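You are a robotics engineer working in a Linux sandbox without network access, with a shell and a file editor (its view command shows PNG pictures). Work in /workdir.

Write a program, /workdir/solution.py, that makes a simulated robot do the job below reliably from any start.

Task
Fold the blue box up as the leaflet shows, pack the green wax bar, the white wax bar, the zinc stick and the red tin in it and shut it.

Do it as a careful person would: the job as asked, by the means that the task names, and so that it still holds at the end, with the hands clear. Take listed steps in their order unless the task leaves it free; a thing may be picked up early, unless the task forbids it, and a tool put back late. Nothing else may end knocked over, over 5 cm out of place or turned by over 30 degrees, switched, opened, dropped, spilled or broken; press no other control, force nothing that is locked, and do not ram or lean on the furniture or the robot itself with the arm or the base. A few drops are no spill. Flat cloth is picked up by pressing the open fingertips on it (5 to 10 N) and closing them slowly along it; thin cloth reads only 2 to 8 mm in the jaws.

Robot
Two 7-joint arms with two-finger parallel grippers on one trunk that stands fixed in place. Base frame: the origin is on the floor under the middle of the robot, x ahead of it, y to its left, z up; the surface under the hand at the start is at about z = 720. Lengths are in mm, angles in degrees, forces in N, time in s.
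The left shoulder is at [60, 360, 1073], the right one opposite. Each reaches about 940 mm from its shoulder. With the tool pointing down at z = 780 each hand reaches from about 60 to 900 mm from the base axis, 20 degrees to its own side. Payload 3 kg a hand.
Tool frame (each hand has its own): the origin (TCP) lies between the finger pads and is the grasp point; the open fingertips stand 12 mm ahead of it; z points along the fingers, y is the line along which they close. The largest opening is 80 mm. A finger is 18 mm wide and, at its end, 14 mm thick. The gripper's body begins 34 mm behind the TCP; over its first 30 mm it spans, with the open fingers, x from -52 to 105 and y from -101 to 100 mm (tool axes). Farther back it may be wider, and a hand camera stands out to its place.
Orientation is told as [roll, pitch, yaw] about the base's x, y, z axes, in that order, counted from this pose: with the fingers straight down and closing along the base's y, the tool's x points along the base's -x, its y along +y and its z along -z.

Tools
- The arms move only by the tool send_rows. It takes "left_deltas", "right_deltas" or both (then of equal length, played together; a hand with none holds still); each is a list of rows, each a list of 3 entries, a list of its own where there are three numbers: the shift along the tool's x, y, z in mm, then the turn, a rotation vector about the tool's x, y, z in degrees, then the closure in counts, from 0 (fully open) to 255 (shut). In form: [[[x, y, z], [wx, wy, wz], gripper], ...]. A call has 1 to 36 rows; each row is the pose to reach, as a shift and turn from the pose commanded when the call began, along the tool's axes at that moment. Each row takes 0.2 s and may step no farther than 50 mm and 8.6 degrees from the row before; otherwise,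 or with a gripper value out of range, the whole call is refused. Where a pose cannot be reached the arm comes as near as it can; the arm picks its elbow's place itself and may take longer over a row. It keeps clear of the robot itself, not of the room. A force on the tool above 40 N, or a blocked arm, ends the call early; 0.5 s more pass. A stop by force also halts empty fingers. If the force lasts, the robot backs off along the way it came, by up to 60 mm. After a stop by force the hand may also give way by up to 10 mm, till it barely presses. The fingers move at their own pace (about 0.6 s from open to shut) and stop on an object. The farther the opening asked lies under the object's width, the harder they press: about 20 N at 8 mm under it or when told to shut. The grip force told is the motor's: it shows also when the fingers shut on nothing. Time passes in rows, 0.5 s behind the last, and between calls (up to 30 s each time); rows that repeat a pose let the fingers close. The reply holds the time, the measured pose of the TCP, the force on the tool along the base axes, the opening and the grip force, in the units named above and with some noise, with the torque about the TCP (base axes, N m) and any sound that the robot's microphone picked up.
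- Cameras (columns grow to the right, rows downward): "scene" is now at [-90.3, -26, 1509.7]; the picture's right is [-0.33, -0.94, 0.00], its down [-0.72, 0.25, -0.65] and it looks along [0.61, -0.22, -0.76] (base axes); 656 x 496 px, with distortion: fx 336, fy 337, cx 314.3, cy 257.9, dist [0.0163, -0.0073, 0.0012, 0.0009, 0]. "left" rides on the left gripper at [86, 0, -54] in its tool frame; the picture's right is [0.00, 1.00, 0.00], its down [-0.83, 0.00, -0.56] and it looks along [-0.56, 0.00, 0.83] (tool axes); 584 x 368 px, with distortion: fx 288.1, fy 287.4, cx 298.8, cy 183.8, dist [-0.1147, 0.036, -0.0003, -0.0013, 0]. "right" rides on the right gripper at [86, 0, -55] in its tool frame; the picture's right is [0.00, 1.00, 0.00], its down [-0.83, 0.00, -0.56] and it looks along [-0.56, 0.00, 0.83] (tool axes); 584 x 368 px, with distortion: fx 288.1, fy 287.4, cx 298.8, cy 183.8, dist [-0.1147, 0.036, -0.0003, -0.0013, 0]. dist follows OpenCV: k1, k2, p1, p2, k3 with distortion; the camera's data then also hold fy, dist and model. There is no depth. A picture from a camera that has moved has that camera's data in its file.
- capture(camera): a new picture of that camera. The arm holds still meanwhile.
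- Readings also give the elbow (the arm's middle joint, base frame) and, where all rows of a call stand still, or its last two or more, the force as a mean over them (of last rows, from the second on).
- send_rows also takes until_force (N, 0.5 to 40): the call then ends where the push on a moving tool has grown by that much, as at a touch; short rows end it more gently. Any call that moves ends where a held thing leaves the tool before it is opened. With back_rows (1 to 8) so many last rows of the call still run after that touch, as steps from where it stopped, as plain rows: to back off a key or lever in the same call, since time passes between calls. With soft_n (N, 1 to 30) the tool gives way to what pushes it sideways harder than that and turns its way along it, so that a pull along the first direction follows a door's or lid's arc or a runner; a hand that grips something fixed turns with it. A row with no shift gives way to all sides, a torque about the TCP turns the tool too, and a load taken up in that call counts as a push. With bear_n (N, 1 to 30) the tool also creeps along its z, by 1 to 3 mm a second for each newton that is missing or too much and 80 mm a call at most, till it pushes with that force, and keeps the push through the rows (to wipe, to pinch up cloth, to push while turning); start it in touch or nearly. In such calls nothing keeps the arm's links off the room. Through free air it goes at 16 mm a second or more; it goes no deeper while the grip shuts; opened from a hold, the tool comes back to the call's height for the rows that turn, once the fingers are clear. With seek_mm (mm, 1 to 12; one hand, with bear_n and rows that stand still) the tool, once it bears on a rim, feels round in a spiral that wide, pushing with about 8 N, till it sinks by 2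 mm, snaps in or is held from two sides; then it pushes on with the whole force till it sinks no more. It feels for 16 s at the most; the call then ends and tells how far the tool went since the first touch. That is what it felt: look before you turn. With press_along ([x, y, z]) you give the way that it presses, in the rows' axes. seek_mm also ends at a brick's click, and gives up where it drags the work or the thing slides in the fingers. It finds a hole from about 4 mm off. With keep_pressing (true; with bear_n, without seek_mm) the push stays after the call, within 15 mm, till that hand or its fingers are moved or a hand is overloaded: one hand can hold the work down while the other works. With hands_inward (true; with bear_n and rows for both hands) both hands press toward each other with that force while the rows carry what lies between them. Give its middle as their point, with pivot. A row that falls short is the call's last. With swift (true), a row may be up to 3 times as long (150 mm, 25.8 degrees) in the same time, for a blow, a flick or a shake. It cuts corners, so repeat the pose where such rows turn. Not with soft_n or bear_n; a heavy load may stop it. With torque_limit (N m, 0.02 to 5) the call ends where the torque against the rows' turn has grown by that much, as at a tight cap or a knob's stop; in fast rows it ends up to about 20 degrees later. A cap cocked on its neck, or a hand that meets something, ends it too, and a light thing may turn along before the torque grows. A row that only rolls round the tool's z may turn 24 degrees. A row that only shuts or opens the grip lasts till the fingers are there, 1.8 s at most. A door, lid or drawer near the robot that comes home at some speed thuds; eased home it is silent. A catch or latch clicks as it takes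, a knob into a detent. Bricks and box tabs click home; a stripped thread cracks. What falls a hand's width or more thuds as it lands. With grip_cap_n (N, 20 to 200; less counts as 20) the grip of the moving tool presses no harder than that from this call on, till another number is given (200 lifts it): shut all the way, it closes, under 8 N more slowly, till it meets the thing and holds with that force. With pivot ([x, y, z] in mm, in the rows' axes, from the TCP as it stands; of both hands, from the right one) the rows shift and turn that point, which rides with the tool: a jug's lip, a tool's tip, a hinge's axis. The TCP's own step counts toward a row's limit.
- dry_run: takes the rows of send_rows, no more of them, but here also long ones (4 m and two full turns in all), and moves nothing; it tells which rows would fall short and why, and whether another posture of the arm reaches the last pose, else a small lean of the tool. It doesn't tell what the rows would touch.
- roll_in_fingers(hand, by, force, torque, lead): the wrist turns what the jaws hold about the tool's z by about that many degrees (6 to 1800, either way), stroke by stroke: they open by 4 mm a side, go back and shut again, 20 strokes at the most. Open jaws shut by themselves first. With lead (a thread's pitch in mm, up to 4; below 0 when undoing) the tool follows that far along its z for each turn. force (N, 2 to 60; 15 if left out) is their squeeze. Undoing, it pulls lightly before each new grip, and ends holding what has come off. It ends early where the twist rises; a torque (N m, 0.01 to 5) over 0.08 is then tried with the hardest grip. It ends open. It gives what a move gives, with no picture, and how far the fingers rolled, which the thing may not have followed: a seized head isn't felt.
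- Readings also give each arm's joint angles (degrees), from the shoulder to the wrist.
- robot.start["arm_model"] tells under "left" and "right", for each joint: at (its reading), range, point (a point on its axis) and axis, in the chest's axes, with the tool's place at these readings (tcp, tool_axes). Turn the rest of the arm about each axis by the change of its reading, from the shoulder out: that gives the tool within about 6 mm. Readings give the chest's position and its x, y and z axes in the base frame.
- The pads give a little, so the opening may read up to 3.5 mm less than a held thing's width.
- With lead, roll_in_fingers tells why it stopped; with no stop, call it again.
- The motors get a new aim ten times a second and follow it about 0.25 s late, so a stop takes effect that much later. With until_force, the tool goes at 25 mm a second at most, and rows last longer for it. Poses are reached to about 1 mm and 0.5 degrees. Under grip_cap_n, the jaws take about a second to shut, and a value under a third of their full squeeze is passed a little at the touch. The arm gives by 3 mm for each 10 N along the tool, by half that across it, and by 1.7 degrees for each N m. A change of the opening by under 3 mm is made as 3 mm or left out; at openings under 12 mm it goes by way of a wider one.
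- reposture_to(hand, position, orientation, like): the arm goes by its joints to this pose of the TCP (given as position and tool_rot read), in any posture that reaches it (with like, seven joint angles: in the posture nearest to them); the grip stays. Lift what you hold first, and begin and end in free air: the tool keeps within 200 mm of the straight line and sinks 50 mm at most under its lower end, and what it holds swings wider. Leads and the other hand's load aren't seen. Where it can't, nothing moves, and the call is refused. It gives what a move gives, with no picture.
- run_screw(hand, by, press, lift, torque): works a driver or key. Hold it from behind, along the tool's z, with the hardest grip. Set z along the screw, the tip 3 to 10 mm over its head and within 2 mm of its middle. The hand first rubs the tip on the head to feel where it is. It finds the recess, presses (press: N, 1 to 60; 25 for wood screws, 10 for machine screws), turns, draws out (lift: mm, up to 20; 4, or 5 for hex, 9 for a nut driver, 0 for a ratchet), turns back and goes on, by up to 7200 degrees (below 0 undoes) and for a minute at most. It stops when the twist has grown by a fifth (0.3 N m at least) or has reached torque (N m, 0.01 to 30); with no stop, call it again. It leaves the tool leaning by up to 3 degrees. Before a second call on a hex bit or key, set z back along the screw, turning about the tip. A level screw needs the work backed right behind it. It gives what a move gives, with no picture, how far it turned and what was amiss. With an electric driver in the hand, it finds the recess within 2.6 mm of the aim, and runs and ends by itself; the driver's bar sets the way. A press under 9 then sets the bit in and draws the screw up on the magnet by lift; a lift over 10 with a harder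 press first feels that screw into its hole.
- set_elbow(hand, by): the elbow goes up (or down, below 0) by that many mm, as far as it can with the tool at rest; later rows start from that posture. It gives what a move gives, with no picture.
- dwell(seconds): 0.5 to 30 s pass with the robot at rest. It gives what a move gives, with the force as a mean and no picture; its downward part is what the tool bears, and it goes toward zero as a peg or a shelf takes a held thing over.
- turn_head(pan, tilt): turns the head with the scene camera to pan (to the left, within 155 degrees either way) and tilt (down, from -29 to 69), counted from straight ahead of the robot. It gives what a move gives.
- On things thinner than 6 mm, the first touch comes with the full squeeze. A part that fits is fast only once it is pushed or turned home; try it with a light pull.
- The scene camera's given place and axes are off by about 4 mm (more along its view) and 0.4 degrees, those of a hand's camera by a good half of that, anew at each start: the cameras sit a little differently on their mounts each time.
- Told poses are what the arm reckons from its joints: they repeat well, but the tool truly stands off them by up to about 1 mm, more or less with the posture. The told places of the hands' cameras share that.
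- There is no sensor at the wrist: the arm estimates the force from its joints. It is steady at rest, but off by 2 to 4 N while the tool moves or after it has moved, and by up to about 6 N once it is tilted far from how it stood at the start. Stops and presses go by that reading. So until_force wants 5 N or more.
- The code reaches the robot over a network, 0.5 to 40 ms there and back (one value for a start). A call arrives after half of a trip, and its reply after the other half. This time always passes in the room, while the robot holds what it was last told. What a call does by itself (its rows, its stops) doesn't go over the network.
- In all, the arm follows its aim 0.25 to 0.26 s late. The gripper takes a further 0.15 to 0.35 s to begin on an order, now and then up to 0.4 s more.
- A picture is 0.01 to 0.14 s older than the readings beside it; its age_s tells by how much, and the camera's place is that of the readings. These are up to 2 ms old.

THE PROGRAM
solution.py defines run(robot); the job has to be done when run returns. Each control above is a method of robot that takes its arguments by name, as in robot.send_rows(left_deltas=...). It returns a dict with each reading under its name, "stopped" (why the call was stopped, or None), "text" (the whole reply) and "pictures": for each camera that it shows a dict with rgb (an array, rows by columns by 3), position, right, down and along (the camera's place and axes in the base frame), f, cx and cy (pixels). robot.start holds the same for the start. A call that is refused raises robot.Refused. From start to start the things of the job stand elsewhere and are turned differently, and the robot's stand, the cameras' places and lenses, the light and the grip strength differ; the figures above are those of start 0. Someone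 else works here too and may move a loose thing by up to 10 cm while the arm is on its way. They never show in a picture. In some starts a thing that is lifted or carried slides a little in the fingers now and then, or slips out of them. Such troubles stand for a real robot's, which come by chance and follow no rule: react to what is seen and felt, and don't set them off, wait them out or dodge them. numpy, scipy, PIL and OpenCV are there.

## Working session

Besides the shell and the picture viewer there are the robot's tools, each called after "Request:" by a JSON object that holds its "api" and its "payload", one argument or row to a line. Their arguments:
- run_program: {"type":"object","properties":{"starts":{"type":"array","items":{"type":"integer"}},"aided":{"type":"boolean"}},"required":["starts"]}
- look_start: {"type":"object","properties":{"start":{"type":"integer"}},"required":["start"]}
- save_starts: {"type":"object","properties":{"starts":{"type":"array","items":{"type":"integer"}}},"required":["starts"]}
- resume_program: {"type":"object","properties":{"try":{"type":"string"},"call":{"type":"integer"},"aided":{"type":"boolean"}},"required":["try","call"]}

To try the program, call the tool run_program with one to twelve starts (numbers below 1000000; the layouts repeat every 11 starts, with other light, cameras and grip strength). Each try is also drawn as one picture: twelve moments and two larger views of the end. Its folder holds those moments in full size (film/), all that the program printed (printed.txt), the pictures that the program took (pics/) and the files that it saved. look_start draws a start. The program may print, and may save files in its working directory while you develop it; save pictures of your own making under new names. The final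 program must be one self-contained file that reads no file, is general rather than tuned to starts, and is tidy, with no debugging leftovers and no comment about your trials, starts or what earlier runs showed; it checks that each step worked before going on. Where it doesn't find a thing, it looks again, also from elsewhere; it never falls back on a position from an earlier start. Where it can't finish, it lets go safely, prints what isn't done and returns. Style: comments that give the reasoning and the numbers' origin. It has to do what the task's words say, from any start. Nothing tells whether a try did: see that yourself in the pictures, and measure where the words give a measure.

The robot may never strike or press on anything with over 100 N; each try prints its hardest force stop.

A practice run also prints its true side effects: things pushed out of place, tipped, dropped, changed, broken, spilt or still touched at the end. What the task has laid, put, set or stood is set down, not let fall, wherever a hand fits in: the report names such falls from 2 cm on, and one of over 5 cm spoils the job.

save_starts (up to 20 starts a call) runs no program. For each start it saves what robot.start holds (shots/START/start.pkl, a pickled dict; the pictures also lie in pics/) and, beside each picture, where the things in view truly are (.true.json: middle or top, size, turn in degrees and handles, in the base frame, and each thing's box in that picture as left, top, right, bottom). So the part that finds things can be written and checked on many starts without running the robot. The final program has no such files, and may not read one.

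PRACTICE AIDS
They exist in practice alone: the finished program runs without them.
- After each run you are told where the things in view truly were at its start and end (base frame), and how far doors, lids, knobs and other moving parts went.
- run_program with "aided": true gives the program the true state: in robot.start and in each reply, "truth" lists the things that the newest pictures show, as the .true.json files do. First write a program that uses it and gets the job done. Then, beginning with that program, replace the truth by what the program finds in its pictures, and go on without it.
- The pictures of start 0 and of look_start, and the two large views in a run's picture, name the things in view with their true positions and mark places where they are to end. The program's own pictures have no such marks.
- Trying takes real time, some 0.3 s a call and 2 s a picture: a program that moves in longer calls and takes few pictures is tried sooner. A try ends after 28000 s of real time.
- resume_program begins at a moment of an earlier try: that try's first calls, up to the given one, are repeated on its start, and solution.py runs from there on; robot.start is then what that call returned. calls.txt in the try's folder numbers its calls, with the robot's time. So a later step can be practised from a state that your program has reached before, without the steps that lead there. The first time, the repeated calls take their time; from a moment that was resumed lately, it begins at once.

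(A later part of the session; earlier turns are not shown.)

Request:
{"api": "run_program", "payload": {
  "starts": [220,222,223,224,225,229]
}}

```text
start 220: the program ran to its end; ended at 1520 s after 804 calls; force stops 1, the hardest at 40 N; side effects: none; picture: runs/108_start220/film.png
truly, at the start (base frame, mm): blue box middle [682.0, -387.0, 721.0], turned 61.0 degrees; green wax bar middle [535.0, -80.0, 732.0], turned 129.0 degrees; blue box inside top [680.0, -386.0, 723.0], turned 61.0 degrees; white wax bar middle [445.0, -22.0, 732.0], turned 76.0 degrees; zinc stick middle [496.0, -570.0, 733.0], turned -40.0 degrees; red tin middle [574.0, -564.0, 731.0], turned 84.0 degrees; blue box right lid wing middle [577.0, -215.0, 721.0], turned to 0.0 degrees (shut 90.0, open 0.0); blue box lid flap middle [461.0, -267.0, 721.0], turned to 0.0 degrees (shut 90.0, open 0.0); blue box left lid wing middle [480.0, -393.0, 721.0], turned to 0.0 degrees (shut 90.0, open 0.0); blue box left back ear middle [551.0, -443.0, 721.0], turned to 0.0 degrees (shut 90.0, open 0.0); blue box lid middle [531.0, -305.0, 721.0], turned to 0.0 degrees (shut 90.0, open 0.0); blue box right back ear middle [658.0, -248.0, 721.0], turned to 0.0 degrees (shut 90.0, open 0.0); blue box left side middle [629.0, -485.0, 721.0], turned to 0.0 degrees (shut 90.0, open 0.0); blue box back wall middle [604.0, -345.0, 721.0], turned to -0.0 degrees (shut 90.0, open 0.0); blue box right side middle [735.0, -290.0, 721.0], turned to 0.0 degrees (shut 90.0, open 0.0); blue box left front ear middle [708.0, -528.0, 721.0], turned to 0.0 degrees (shut 90.0, open 0.0)
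truly, at the end (base frame, mm): blue box middle [542.0, -190.0, 721.0], turned -168.0 degrees; green wax bar middle [593.0, -170.0, 735.0], turned 102.0 degrees; blue box inside top [543.0, -191.0, 723.0], turned -168.0 degrees; white wax bar middle [481.0, -191.0, 735.0], turned 102.0 degrees; blue box lid middle [544.0, -197.0, 760.0], turned to 93.4 degrees (shut 90.0, open 0.0); blue box left back ear middle [624.0, -240.0, 741.0], turned to 89.2 degrees (shut 90.0, open 0.0); blue box back wall middle [557.0, -258.0, 741.0], turned to 86.7 degrees (shut 90.0, open 0.0); blue box left lid wing middle [628.0, -177.0, 746.0], turned to 92.7 degrees (shut 90.0, open 0.0); blue box left side middle [632.0, -171.0, 741.0], turned to 89.0 degrees (shut 90.0, open 0.0); blue box wall top middle [529.0, -125.0, 761.0], turned to 87.7 degrees (shut 90.0, open 0.0); blue box right back ear middle [488.0, -269.0, 741.0], turned to 89.2 degrees (shut 90.0, open 0.0); blue box lid flap middle [530.0, -133.0, 745.0], turned to 85.8 degrees (shut 90.0, open 0.0); blue box inner wall middle [529.0, -129.0, 742.0], turned to 91.3 degrees (shut 90.0, open 0.0); blue box left front ear middle [595.0, -111.0, 741.0], turned to 89.5 degrees (shut 90.0, open 0.0); blue box right lid wing middle [458.0, -212.0, 746.0], turned to 89.4 degrees (shut 90.0, open 0.0); blue box front wall middle [528.0, -122.0, 741.0], turned to 89.2 degrees (shut 90.0, open 0.0)
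truly, parts that move: blue box right lid wing turns from 90 (shut) to 0 (open) degrees: 0 at the start, 0 to 151.2 on the way, 89.4 at the end; blue box lid flap turns from 90 (shut) to 0 (open) degrees: 0 at the start, 0 to 98.7 on the way, 85.8 at the end; blue box left lid wing turns from 90 (shut) to 0 (open) degrees: 0 at the start, 0 to 156.8 on the way, 92.7 at the end; blue box left back ear turns from 90 (shut) to 0 (open) degrees: 0 at the start, -33.3 to 155.5 on the way, 89.2 at the end; blue box lid turns from 90 (shut) to 0 (open) degrees: 0 at the start, -0.3 to 93.4 on the way, 93.4 at the end; blue box right back ear turns from 90 (shut) to 0 (open) degrees: 0 at the start, -31.2 to 156.9 on the way, 89.2 at the end; blue box left side turns from 90 (shut) to 0 (open) degrees: 0 at the start, 0 to 149.5 on the way, 89 at the end; blue box back wall turns from 90 (shut) to 0 (open) degrees: -0 at the start, -0.5 to 90.7 on the way, 86.7 at the end
The box is folded, packed and shut.

start 222: the program ran to its end; ended at 1348 s after 707 calls; force stops 2, the hardest at 48 N; side effects: none; picture: runs/108_start222/film.png
truly, at the start (base frame, mm): blue box middle [616.0, -222.0, 721.0], turned -62.0 degrees; green wax bar middle [422.0, -23.0, 732.0], turned 138.0 degrees; blue box inside top [617.0, -222.0, 723.0], turned -62.0 degrees; white wax bar middle [563.0, -27.0, 732.0], turned 36.0 degrees; zinc stick middle [600.0, -482.0, 733.0], turned -62.0 degrees; red tin middle [665.0, -444.0, 731.0], turned 94.0 degrees; blue box left back ear middle [641.0, -83.0, 721.0], turned to 0.0 degrees (shut 90.0, open 0.0); blue box left lid wing middle [722.0, -51.0, 721.0], turned to 0.0 degrees (shut 90.0, open 0.0); blue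 box left side middle [564.0, -124.0, 721.0], turned to 0.0 degrees (shut 90.0, open 0.0); leaflet middle [912.0, 110.0, 853.0], turned -62.0 degrees; blue box inner wall middle [497.0, -285.0, 721.0], turned to 0.0 degrees (shut 90.0, open 0.0); blue box back wall middle [694.0, -181.0, 721.0], turned to -0.0 degrees (shut 90.0, open 0.0); blue box lid middle [768.0, -142.0, 721.0], turned to 0.0 degrees (shut 90.0, open 0.0); blue box wall top middle [517.0, -275.0, 721.0], turned to -0.0 degrees (shut 90.0, open 0.0); blue box left front ear middle [484.0, -167.0, 721.0], turned to 0.0 degrees (shut 90.0, open 0.0); blue box lid flap middle [838.0, -104.0, 721.0], turned to 0.0 degrees (shut 90.0, open 0.0)
truly, at the end (base frame, mm): blue box middle [538.0, -192.0, 721.0], turned -166.0 degrees; blue box inside top [539.0, -194.0, 723.0], turned -166.0 degrees; white wax bar middle [477.0, -198.0, 735.0], turned 104.0 degrees; blue box lid middle [540.0, -199.0, 760.0], turned to 93.9 degrees (shut 90.0, open 0.0); blue box left back ear middle [622.0, -239.0, 741.0], turned to 89.2 degrees (shut 90.0, open 0.0); blue box back wall middle [555.0, -261.0, 741.0], turned to 86.8 degrees (shut 90.0, open 0.0); blue box left lid wing middle [623.0, -176.0, 745.0], turned to 93.3 degrees (shut 90.0, open 0.0); blue box left side middle [627.0, -170.0, 741.0], turned to 89.2 degrees (shut 90.0, open 0.0); blue box wall top middle [522.0, -128.0, 761.0], turned to 88.2 degrees (shut 90.0, open 0.0); blue box right back ear middle [487.0, -273.0, 741.0], turned to 89.2 degrees (shut 90.0, open 0.0); blue box lid flap middle [524.0, -136.0, 744.0], turned to 85.4 degrees (shut 90.0, open 0.0); blue box inner wall middle [523.0, -132.0, 742.0], turned to 90.8 degrees (shut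 90.0, open 0.0); blue box right lid wing middle [455.0, -218.0, 745.0], turned to 90.0 degrees (shut 90.0, open 0.0); blue box front wall middle [521.0, -125.0, 741.0], turned to 89.2 degrees (shut 90.0, open 0.0); blue box right side middle [449.0, -215.0, 741.0], turned to 89.1 degrees (shut 90.0, open 0.0)
truly, parts that move: blue box left back ear turns from 90 (shut) to 0 (open) degrees: 0 at the start, -45.7 to 157.3 on the way, 89.2 at the end; blue box left lid wing turns from 90 (shut) to 0 (open) degrees: 0 at the start, 0 to 157.6 on the way, 93.3 at the end; blue box left side turns from 90 (shut) to 0 (open) degrees: 0 at the start, 0 to 152.7 on the way, 89.2 at the end; blue box inner wall turns from 90 (shut) to 0 (open) degrees: 0 at the start, -0.1 to 106.8 on the way, 90.8 at the end; blue box back wall turns from 90 (shut) to 0 (open) degrees: -0 at the start, -0.5 to 90.8 on the way, 86.8 at the end; blue box lid turns from 90 (shut) to 0 (open) degrees: 0 at the start, 0 to 93.9 on the way, 93.9 at the end; blue box wall top turns from 90 (shut) to 0 (open) degrees: -0 at the start, -0 to 98.1 on the way, 88.2 at the end; blue box left front ear turns from 90 (shut) to 0 (open) degrees: 0 at the start, -45.1 to 150 on the way, 89.5 at the end
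Getting the green wax bar out of the way: the jaws did not get the green wax bar
Getting the right side folded up: stopped in row 1 (right hand): the force on the tool passed its limit at 48 N (the readings are from after the stop); the commanded pose is now the measured one
Getting the left lid wing folded up: stopped in row 1 (right hand): the force on the tool passed its limit at 45 N (the readings are from after the stop); the commanded pose is now the measured one
The box is folded, packed and shut.

start 223: the program ran to its end; ended at 1350 s after 698 calls; force stops 1, the hardest at 40 N; side effects: none; picture: runs/108_start223/film.png
truly, at the start (base frame, mm): blue box middle [572.0, -365.0, 721.0], turned -85.0 degrees; green wax bar middle [458.0, -117.0, 732.0], turned 63.0 degrees; blue box inside top [574.0, -365.0, 723.0], turned -85.0 degrees; white wax bar middle [601.0, -67.0, 732.0], turned 10.0 degrees; zinc stick middle [697.0, -638.0, 733.0], turned 127.0 degrees; red tin middle [679.0, -547.0, 731.0], turned -15.0 degrees; blue box right front ear middle [492.0, -483.0, 721.0], turned to 0.0 degrees (shut 90.0, open 0.0); blue box inner wall middle [439.0, -376.0, 721.0], turned to 0.0 degrees (shut 90.0, open 0.0); blue box wall top middle [461.0, -374.0, 721.0], turned to -0.0 degrees (shut 90.0, open 0.0); blue box front wall middle [484.0, -372.0, 721.0], turned to -0.0 degrees (shut 90.0, open 0.0); blue box right side middle [582.0, -476.0, 721.0], turned to 0.0 degrees (shut 90.0, open 0.0); blue box left front ear middle [473.0, -262.0, 721.0], turned to 0.0 degrees (shut 90.0, open 0.0); blue box left side middle [563.0, -254.0, 721.0], turned to 0.0 degrees (shut 90.0, open 0.0); blue box left back ear middle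 [651.0, -247.0, 721.0], turned to 0.0 degrees (shut 90.0, open 0.0); leaflet middle [765.0, 62.0, 853.0], turned -80.0 degrees; blue box right back ear middle [669.0, -468.0, 721.0], turned to 0.0 degrees (shut 90.0, open 0.0)
truly, at the end (base frame, mm): blue box middle [514.0, -220.0, 721.0], turned -168.0 degrees; green wax bar middle [567.0, -198.0, 735.0], turned 102.0 degrees; blue box inside top [515.0, -221.0, 723.0], turned -168.0 degrees; white wax bar middle [459.0, -219.0, 735.0], turned -78.0 degrees; red tin middle [513.0, -208.0, 734.0], turned 20.0 degrees; blue box lid middle [516.0, -227.0, 760.0], turned to 93.4 degrees (shut 90.0, open 0.0); blue box left back ear middle [596.0, -270.0, 740.0], turned to 89.3 degrees (shut 90.0, open 0.0); blue box back wall middle [529.0, -288.0, 741.0], turned to 86.8 degrees (shut 90.0, open 0.0); blue box left lid wing middle [600.0, -206.0, 746.0], turned to 93.3 degrees (shut 90.0, open 0.0); blue box left side middle [603.0, -201.0, 741.0], turned to 90.9 degrees (shut 90.0, open 0.0); blue box wall top middle [500.0, -155.0, 761.0], turned to 88.8 degrees (shut 90.0, open 0.0); blue box lid flap middle [502.0, -163.0, 745.0], turned to 85.8 degrees (shut 90.0, open 0.0); blue box right back ear middle [460.0, -299.0, 741.0], turned to 89.8 degrees (shut 90.0, open 0.0); blue box inner wall middle [501.0, -159.0, 742.0], turned to 90.1 degrees (shut 90.0, open 0.0); blue box left front ear middle [566.0, -141.0, 741.0], turned to 89.5 degrees (shut 90.0, open 0.0); blue box right lid wing middle [430.0, -243.0, 746.0], turned to 89.5 degrees (shut 90.0, open 0.0)
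truly, parts that move: blue box right front ear turns from 90 (shut) to 0 (open) degrees: 0 at the start, -24.1 to 149.2 on the way, 89.5 at the end; blue box inner wall turns from 90 (shut) to 0 (open) degrees: 0 at the start, -0.1 to 109.2 on the way, 90.1 at the end; blue box wall top turns from 90 (shut) to 0 (open) degrees: -0 at the start, -0 to 98.3 on the way, 88.8 at the end; blue box front wall turns from 90 (shut) to 0 (open) degrees: -0 at the start, -0.1 to 91.7 on the way, 89.2 at the end; blue box right side turns from 90 (shut) to 0 (open) degrees: 0 at the start, 0 to 146.5 on the way, 89 at the end; blue box left front ear turns from 90 (shut) to 0 (open) degrees: 0 at the start, -59.8 to 151.6 on the way, 89.5 at the end; blue box left side turns from 90 (shut) to 0 (open) degrees: 0 at the start, 0 to 157 on the way, 90.9 at the end; blue box left back ear turns from 90 (shut) to 0 (open) degrees: 0 at the start, -60.3 to 158.6 on the way, 89.3 at the end
Getting the left lid wing folded up: stopped in row 1 (right hand): the force on the tool passed its limit at 40 N (the readings are from after the stop); the commanded pose is now the measured one
The box is folded, packed and shut.

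start 224: the program ran to its end; ended at 1328 s after 699 calls; force stops 0; side effects: none; picture: runs/108_start224/film.png
truly, at the start (base frame, mm): blue box middle [501.0, -463.0, 721.0], turned -111.0 degrees; green wax bar middle [592.0, -187.0, 732.0], turned 119.0 degrees; blue box inside top [503.0, -464.0, 723.0], turned -111.0 degrees; white wax bar middle [540.0, -80.0, 732.0], turned 147.0 degrees; zinc stick middle [641.0, -709.0, 733.0], turned -55.0 degrees; red tin middle [435.0, -691.0, 731.0], turned 151.0 degrees; blue box right front ear middle [378.0, -535.0, 721.0], turned to 0.0 degrees (shut 90.0, open 0.0); blue box right side middle [461.0, -567.0, 721.0], turned to 0.0 degrees (shut 90.0, open 0.0); blue box front wall middle [418.0, -432.0, 721.0], turned to -0.0 degrees (shut 90.0, open 0.0); blue box wall top middle [397.0, -424.0, 721.0], turned to -0.0 degrees (shut 90.0, open 0.0); blue box inner wall middle [376.0, -416.0, 721.0], turned to 0.0 degrees (shut 90.0, open 0.0); blue box right back ear middle [544.0, -598.0, 721.0], turned to 0.0 degrees (shut 90.0, open 0.0); blue box back wall middle [584.0, -495.0, 721.0], turned to -0.0 degrees (shut 90.0, open 0.0); blue box left front ear middle [456.0, -328.0, 721.0], turned to 0.0 degrees (shut 90.0, open 0.0); blue box left side middle [541.0, -359.0, 721.0], turned to 0.0 degrees (shut 90.0, open 0.0); blue box right lid wing middle [628.0, -620.0, 721.0], turned to 0.0 degrees (shut 90.0, open 0.0)
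truly, at the end (base frame, mm): blue box middle [538.0, -170.0, 721.0], turned -174.0 degrees; green wax bar middle [592.0, -153.0, 735.0], turned 96.0 degrees; blue box inside top [538.0, -171.0, 723.0], turned -174.0 degrees; white wax bar middle [481.0, -166.0, 735.0], turned 97.0 degrees; blue box lid middle [539.0, -177.0, 760.0], turned to 93.6 degrees (shut 90.0, open 0.0); blue box left back ear middle [614.0, -227.0, 741.0], turned to 89.2 degrees (shut 90.0, open 0.0); blue box back wall middle [546.0, -239.0, 741.0], turned to 86.8 degrees (shut 90.0, open 0.0); blue box left lid wing middle [624.0, -165.0, 746.0], turned to 93.5 degrees (shut 90.0, open 0.0); blue box left side middle [629.0, -159.0, 741.0], turned to 89.5 degrees (shut 90.0, open 0.0); blue box wall top middle [531.0, -104.0, 761.0], turned to 88.1 degrees (shut 90.0, open 0.0); blue box lid flap middle [532.0, -112.0, 744.0], turned to 85.6 degrees (shut 90.0, open 0.0); blue box inner wall middle [531.0, -108.0, 742.0], turned to 90.9 degrees (shut 90.0, open 0.0); blue box left front ear middle [598.0, -97.0, 741.0], turned to 89.5 degrees (shut 90.0, open 0.0); blue box right lid wing middle [452.0, -184.0, 746.0], turned to 88.1 degrees (shut 90.0, open 0.0); blue box front wall middle [531.0, -101.0, 741.0], turned to 89.2 degrees (shut 90.0, open 0.0); blue box right side middle [447.0, -180.0, 741.0], turned to 89.0 degrees (shut 90.0, open 0.0)
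truly, parts that move: blue box right front ear turns from 90 (shut) to 0 (open) degrees: 0 at the start, -23.5 to 150.8 on the way, 89.5 at the end; blue box right side turns from 90 (shut) to 0 (open) degrees: 0 at the start, 0 to 146.3 on the way, 89 at the end; blue box front wall turns from 90 (shut) to 0 (open) degrees: -0 at the start, -0.1 to 91 on the way, 89.2 at the end; blue box wall top turns from 90 (shut) to 0 (open) degrees: -0 at the start, -0 to 98.4 on the way, 88.1 at the end; blue box inner wall turns from 90 (shut) to 0 (open) degrees: 0 at the start, -0.1 to 109.6 on the way, 90.9 at the end; blue box right back ear turns from 90 (shut) to 0 (open) degrees: 0 at the start, -24 to 155.3 on the way, 89.2 at the end; blue box back wall turns from 90 (shut) to 0 (open) degrees: -0 at the start, -0.5 to 90.7 on the way, 86.8 at the end; blue box left front ear turns from 90 (shut) to 0 (open) degrees: 0 at the start, -34.7 to 148.2 on the way, 89.5 at the end
Getting the white wax bar packed: the jaws did not get the white wax bar
The box is folded, packed and shut.

start 225: the program ran to its end; ended at 1163 s after 634 calls; force stops 0; side effects: none; picture: runs/108_start225/film.png
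truly, at the start (base frame, mm): blue box middle [623.0, -259.0, 721.0], turned -90.0 degrees; green wax bar middle [567.0, 66.0, 732.0], turned 90.0 degrees; blue box inside top [624.0, -259.0, 723.0], turned -90.0 degrees; white wax bar middle [502.0, -65.0, 732.0], turned 173.0 degrees; zinc stick middle [599.0, -562.0, 733.0], turned -116.0 degrees; red tin middle [683.0, -492.0, 731.0], turned -135.0 degrees; leaflet middle [710.0, 154.0, 853.0], turned -79.0 degrees; blue box left front ear middle [533.0, -148.0, 721.0], turned to 0.0 degrees (shut 90.0, open 0.0); blue box left side middle [623.0, -148.0, 721.0], turned to 0.0 degrees (shut 90.0, open 0.0); blue box right front ear middle [533.0, -370.0, 721.0], turned to 0.0 degrees (shut 90.0, open 0.0); blue box left back ear middle [711.0, -148.0, 721.0], turned to 0.0 degrees (shut 90.0, open 0.0); blue box inner wall middle [489.0, -259.0, 721.0], turned to 0.0 degrees (shut 90.0, open 0.0); blue box wall top middle [511.0, -259.0, 721.0], turned to -0.0 degrees (shut 90.0, open 0.0); blue box right side middle [623.0, -370.0, 721.0], turned to 0.0 degrees (shut 90.0, open 0.0); blue box front wall middle [534.0, -259.0, 721.0], turned to -0.0 degrees (shut 90.0, open 0.0)
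truly, at the end (base frame, mm): blue box middle [552.0, -235.0, 721.0], turned -171.0 degrees; green wax bar middle [493.0, 15.0, 744.0], turned 102.0 degrees; blue box inside top [552.0, -236.0, 723.0], turned -171.0 degrees; white wax bar middle [447.0, 209.0, 732.0], turned -165.0 degrees; zinc stick middle [536.0, -10.0, 733.0], turned -60.0 degrees; red tin middle [455.0, -35.0, 731.0], turned -84.0 degrees; leaflet middle [713.0, 155.0, 853.0], turned -79.0 degrees; blue box wall top middle [542.0, -169.0, 761.0], turned to 88.1 degrees (shut 90.0, open 0.0); blue box front wall middle [541.0, -166.0, 741.0], turned to 89.2 degrees (shut 90.0, open 0.0); blue box right front ear middle [475.0, -180.0, 741.0], turned to 89.5 degrees (shut 90.0, open 0.0); blue box inner wall middle [543.0, -173.0, 742.0], turned to 90.9 degrees (shut 90.0, open 0.0); blue box left front ear middle [609.0, -160.0, 741.0], turned to 89.5 degrees (shut 90.0, open 0.0); blue box right side middle [461.0, -249.0, 741.0], turned to 88.9 degrees (shut 90.0, open 0.0); blue box left side middle [642.0, -221.0, 741.0], turned to 89.9 degrees (shut 90.0, open 0.0); blue box right back ear middle [493.0, -310.0, 741.0], turned to 91.5 degrees (shut 90.0, open 0.0); blue box left back ear middle [630.0, -288.0, 741.0], turned to 92.6 degrees (shut 90.0, open 0.0)
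truly, parts that move: blue box left front ear turns from 90 (shut) to 0 (open) degrees: 0 at the start, -46 to 152.7 on the way, 89.5 at the end; blue box left side turns from 90 (shut) to 0 (open) degrees: 0 at the start, 0 to 153 on the way, 89.9 at the end; blue box right front ear turns from 90 (shut) to 0 (open) degrees: 0 at the start, -24.5 to 149.7 on the way, 89.5 at the end; blue box left back ear turns from 90 (shut) to 0 (open) degrees: 0 at the start, -46.5 to 157.1 on the way, 92.6 at the end; blue box inner wall turns from 90 (shut) to 0 (open) degrees: 0 at the start, 0 to 108.3 on the way, 90.9 at the end; blue box wall top turns from 90 (shut) to 0 (open) degrees: -0 at the start, -0 to 97.6 on the way, 88.1 at the end; blue box right side turns from 90 (shut) to 0 (open) degrees: 0 at the start, 0 to 146.6 on the way, 88.9 at the end; blue box front wall turns from 90 (shut) to 0 (open) degrees: -0 at the start, -0.1 to 91.6 on the way, 89.2 at the end
Getting the green wax bar out of the way: the fingers met something beside the green wax bar
Getting the green wax bar packed: stopped in row 9 (right hand): the held thing left the tool; the commanded pose is now the measured one
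Getting the green wax bar packed: the jaws did not get the green wax bar
Getting the green wax bar packed: the fingers met something beside the green wax bar
Getting the green wax bar packed: the fingers met something beside the green wax bar
Getting the green wax bar packed: the fingers met something beside the green wax bar
Stopped: could not get the green wax bar packed. Not done: pack the four things; shut the lid.

start 229: the program ran to its end; ended at 1665 s after 859 calls; force stops 2, the hardest at 43 N; side effects: none; picture: runs/108_start229/film.png
truly, at the start (base frame, mm): blue box middle [463.0, -449.0, 721.0], turned -60.0 degrees; green wax bar middle [517.0, -91.0, 732.0], turned -121.0 degrees; blue box inside top [465.0, -448.0, 723.0], turned -60.0 degrees; white wax bar middle [526.0, -208.0, 732.0], turned -75.0 degrees; zinc stick middle [601.0, -627.0, 733.0], turned 60.0 degrees; red tin middle [497.0, -765.0, 731.0], turned -70.0 degrees; blue box right front ear middle [441.0, -590.0, 721.0], turned to 0.0 degrees (shut 90.0, open 0.0); leaflet middle [784.0, -52.0, 853.0], turned -98.0 degrees; blue box inner wall middle [347.0, -516.0, 721.0], turned to -0.0 degrees (shut 90.0, open 0.0); blue box wall top middle [366.0, -505.0, 721.0], turned to -0.0 degrees (shut 90.0, open 0.0); blue box front wall middle [386.0, -493.0, 721.0], turned to -0.0 degrees (shut 90.0, open 0.0); blue box right side middle [519.0, -545.0, 721.0], turned to 0.0 degrees (shut 90.0, open 0.0); blue box left front ear middle [330.0, -398.0, 721.0], turned to -0.0 degrees (shut 90.0, open 0.0); blue box right back ear middle [595.0, -500.0, 721.0], turned to 0.0 degrees (shut 90.0, open 0.0); blue box left side middle [407.0, -353.0,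 721.0], turned to 0.0 degrees (shut 90.0, open 0.0); blue box back wall middle [540.0, -404.0, 721.0], turned to -0.0 degrees (shut 90.0, open 0.0)
truly, at the end (base frame, mm): blue box middle [507.0, -245.0, 721.0], turned -166.0 degrees; green wax bar middle [560.0, -221.0, 735.0], turned -76.0 degrees; blue box inside top [507.0, -247.0, 723.0], turned -166.0 degrees; white wax bar middle [451.0, -249.0, 735.0], turned -75.0 degrees; blue box lid middle [509.0, -252.0, 760.0], turned to 93.6 degrees (shut 90.0, open 0.0); blue box left back ear middle [590.0, -292.0, 741.0], turned to 89.3 degrees (shut 90.0, open 0.0); blue box back wall middle [524.0, -313.0, 741.0], turned to 86.7 degrees (shut 90.0, open 0.0); blue box left lid wing middle [592.0, -228.0, 746.0], turned to 92.8 degrees (shut 90.0, open 0.0); blue box left side middle [595.0, -222.0, 741.0], turned to 90.3 degrees (shut 90.0, open 0.0); blue box wall top middle [490.0, -181.0, 761.0], turned to 88.4 degrees (shut 90.0, open 0.0); blue box lid flap middle [492.0, -189.0, 744.0], turned to 85.6 degrees (shut 90.0, open 0.0); blue box inner wall middle [491.0, -185.0, 742.0], turned to 90.6 degrees (shut 90.0, open 0.0); blue box right lid wing middle [424.0, -272.0, 746.0], turned to 90.2 degrees (shut 90.0, open 0.0); blue box front wall middle [489.0, -178.0, 741.0], turned to 89.2 degrees (shut 90.0, open 0.0); blue box right side middle [418.0, -268.0, 741.0], turned to 89.8 degrees (shut 90.0, open 0.0); leaflet middle [784.0, -52.0, 853.0], turned -98.0 degrees
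truly, parts that move: blue box right front ear turns from 90 (shut) to 0 (open) degrees: 0 at the start, -35.3 to 150.5 on the way, 89.5 at the end; blue box inner wall turns from 90 (shut) to 0 (open) degrees: -0 at the start, -0.7 to 110.1 on the way, 90.6 at the end; blue box wall top turns from 90 (shut) to 0 (open) degrees: -0 at the start, -0 to 98.7 on the way, 88.4 at the end; blue box front wall turns from 90 (shut) to 0 (open) degrees: -0 at the start, -0.1 to 91.6 on the way, 89.2 at the end; blue box right side turns from 90 (shut) to 0 (open) degrees: 0 at the start, 0 to 150 on the way, 89.8 at the end; blue box left front ear turns from 90 (shut) to 0 (open) degrees: -0 at the start, -58.6 to 151 on the way, 89.5 at the end; blue box right back ear turns from 90 (shut) to 0 (open) degrees: 0 at the start, -35.9 to 156.7 on the way, 89.3 at the end; blue box left side turns from 90 (shut) to 0 (open) degrees: 0 at the start, 0 to 156.6 on the way, 90.3 at the end
Getting the left lid wing folded up: stopped in row 1 (right hand): the force on the tool passed its limit at 40 N (the readings are from after the stop); the commanded pose is now the measured one
Getting the lid flap folded up: stopped in row 8 (right hand): the force on the tool passed its limit at 43 N (the readings are from after the stop); the commanded pose is now the measured one
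Getting the red tin out of the way: the jaws did not get the red tin
The box is folded, packed and shut.
```

View /workdir/runs/108_start225/film.png

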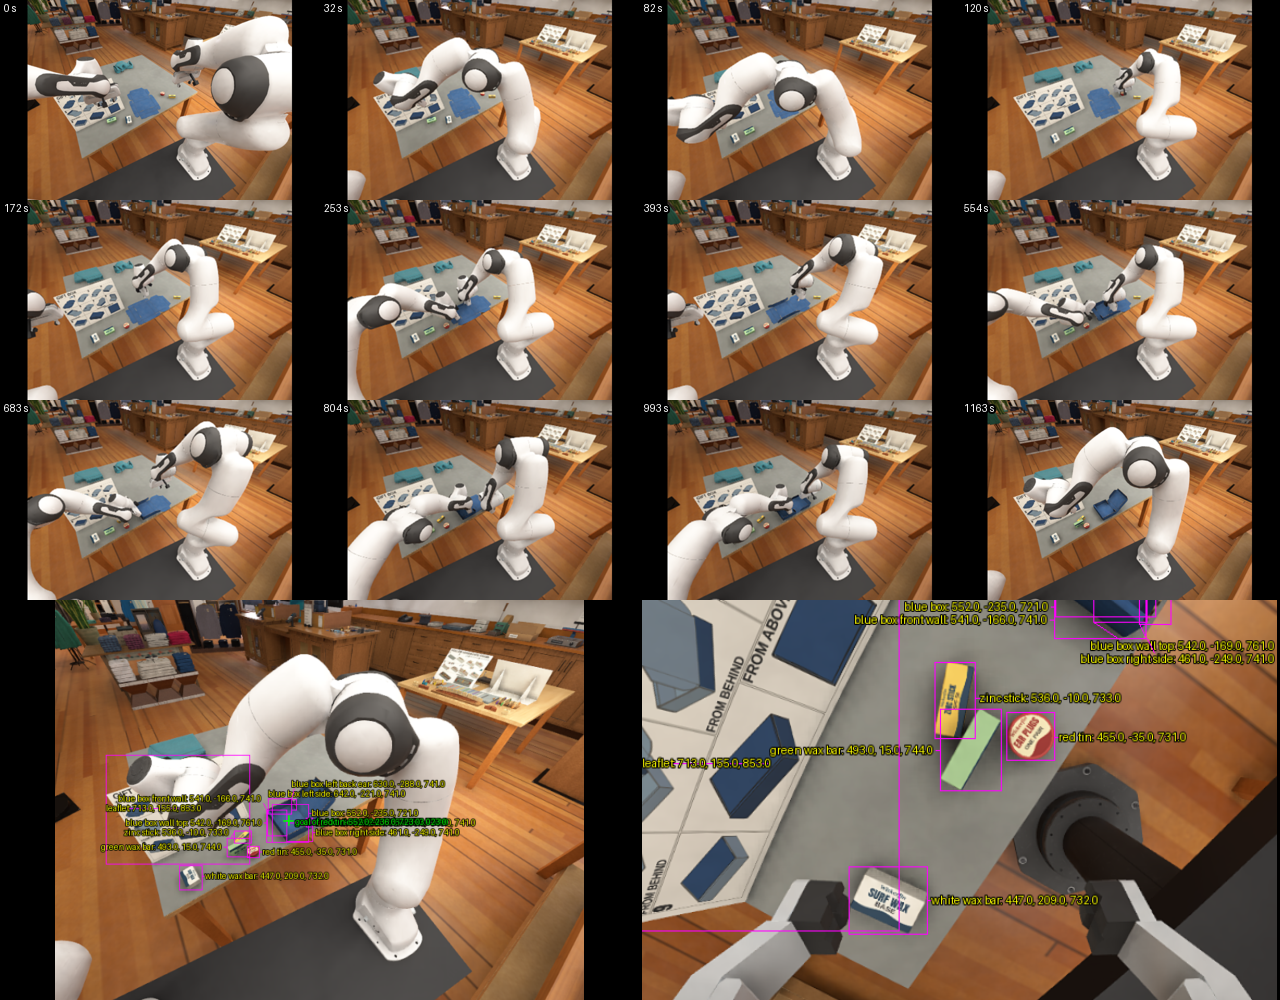

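```bash
cd /workdir; ls runs/108_start225; ls runs/108_start225/pics | tail -30 | tr '\n' ' '; tail -60 runs/108_start225/calls.txt | tr '\n' ';' | cut -c1-1500; echo; grep -h '^white\|^green\|^zinc\|^red t' runs/09[3-9]*/log.txt runs/10[0-5]*/log.txt | awk '{k=substr($0,1,5); s=($1=="red")?$4:$3; if(!(k in mn)||s<mn[k])mn[k]=s; if(s>mx[k])mx[k]=s; n[k]++} END{for(k in n)print k,n[k],mn[k],mx[k]}'; grep -h -c 'held thing left.*carry\|slipped' runs/*/log.txt | tr '\n' ' '; grep 'MISHAP.*carry' runs/*/log.txt | cut -c1-150
```

```text
calls.txt
film
film.png
pics
printed.txt
solution.py
600_right.json 600_right.png 602_right.json 602_right.png 625_right.json 625_right.png 628_right.json 628_right.png 630_right.json 630_right.png 643_right.json 643_right.png 645_right.json 645_right.png 657_right.json 657_right.png 659_right.json 659_right.png 668_right.json 668_right.png 670_right.json 670_right.png 679_right.json 679_right.png 681_right.json 681_right.png 690_right.json 690_right.png 692_right.json 692_right.png 575 1082.7 s reposture_to;576 1083.8 s send_rows;577 1085.7 s send_rows;578 1089.0 s send_rows;579 1090.5 s send_rows;580 1092.6 s send_rows;581 1093.3 s send_rows;582 1094.8 s send_rows;583 1095.9 s send_rows;584 1097.0 s send_rows;585 1098.9 s reposture_to;586 1098.9 s capture;587 1101.5 s reposture_to;588 1101.5 s capture;589 1102.7 s send_rows;590 1103.8 s reposture_to;591 1104.9 s send_rows;592 1106.8 s send_rows;593 1113.5 s send_rows;594 1114.2 s send_rows;595 1115.7 s send_rows;596 1117.2 s send_rows;597 1118.3 s send_rows;598 1120.3 s reposture_to;599 1120.4 s capture;600 1122.9 s reposture_to;601 1123.0 s capture;602 1124.2 s send_rows;603 1125.4 s reposture_to;604 1126.5 s send_rows;605 1128.1 s send_rows;606 1128.8 s send_rows;607 1130.2 s send_rows;608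 1131.5 s send_rows;609 1133.3 s reposture_to;610 1133.3 s capture;611 1135.9 s reposture_to;612 1136.0 s capture;613 1137.2 s send_rows;614 1138.6 s reposture_to;615 1139.7 s send_rows;616 1141.2 s send_rows;617 1141.9 s send_rows;618 1143.4 s send_rows;619 1144.7 s send_rows;620 1146.6 s reposture_to;621 1146.6 s capture;622 1149.2 s reposture_to;623 1149.2 s capture;624 1150.7 s send_rows;625 1152.1 s reposture_to;626 1153.3 s send_rows;627 1154.9 s send_rows;628 1155.6 s send_rows;629 1157.1 s send_rows;630 1158.4 s send_rows;631 1160.4 s reposture_to;632 1160.4 s capture;633 1163.1 s reposture_to;634 1163.1 s capture;

white 58 0.55 0.62
zinc  40 0.37 0.67
red t 48 0.30 0.43
green 63 0.59 0.69
0 0 0 0 0 0 0 0 0 0 0 0 0 0 0 0 0 0 0 0 0 0 0 0 0 0 0 0 0 0 0 0 0 0 0 0 0 0 0 0 0 0 0 0 0 0 0 0 0 0 0 0 0 0 0 0 0 0 0 0 0 0 0 0 0 0 0 0 0 0 0 0 0 0 0 0 0 0 0 0 0 0 0 0 0 0 0 0 0 0 0 1 1 0 0 0 0 0 0 0 0 0 0 0 1 0 0 0 0 0 0 0 0 runs/077_start7/log.txt:MISHAP the jaws did not get the green wax bar | carry
runs/080_start2/log.txt:MISHAP the jaws did not get the white wax bar | carry
runs/085_start1/log.txt:MISHAP the jaws did not get the white wax bar | carry
runs/085_start1/log.txt:MISHAP the jaws did not get the white wax bar | carry
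runs/085_start1/log.txt:MISHAP the jaws did not get the white wax bar | carry
runs/085_start1/log.txt:MISHAP the jaws did not get the white wax bar | carry
runs/090_start9/log.txt:MISHAP stopped in row 3 (right hand): the held thing left the tool; the comma | carry
runs/091_start9/log.txt:MISHAP stopped in row 10 (right hand): the held thing left the tool; the comm | carry
runs/103_start6/log.txt:MISHAP the fingers met something beside the white wax bar | carry
runs/103_start6/log.txt:MISHAP stopped in row 5 (right hand): the held thing left the tool; the comma | carry
runs/105_start206/log.txt:MISHAP the jaws did not get the white wax bar | carry
```

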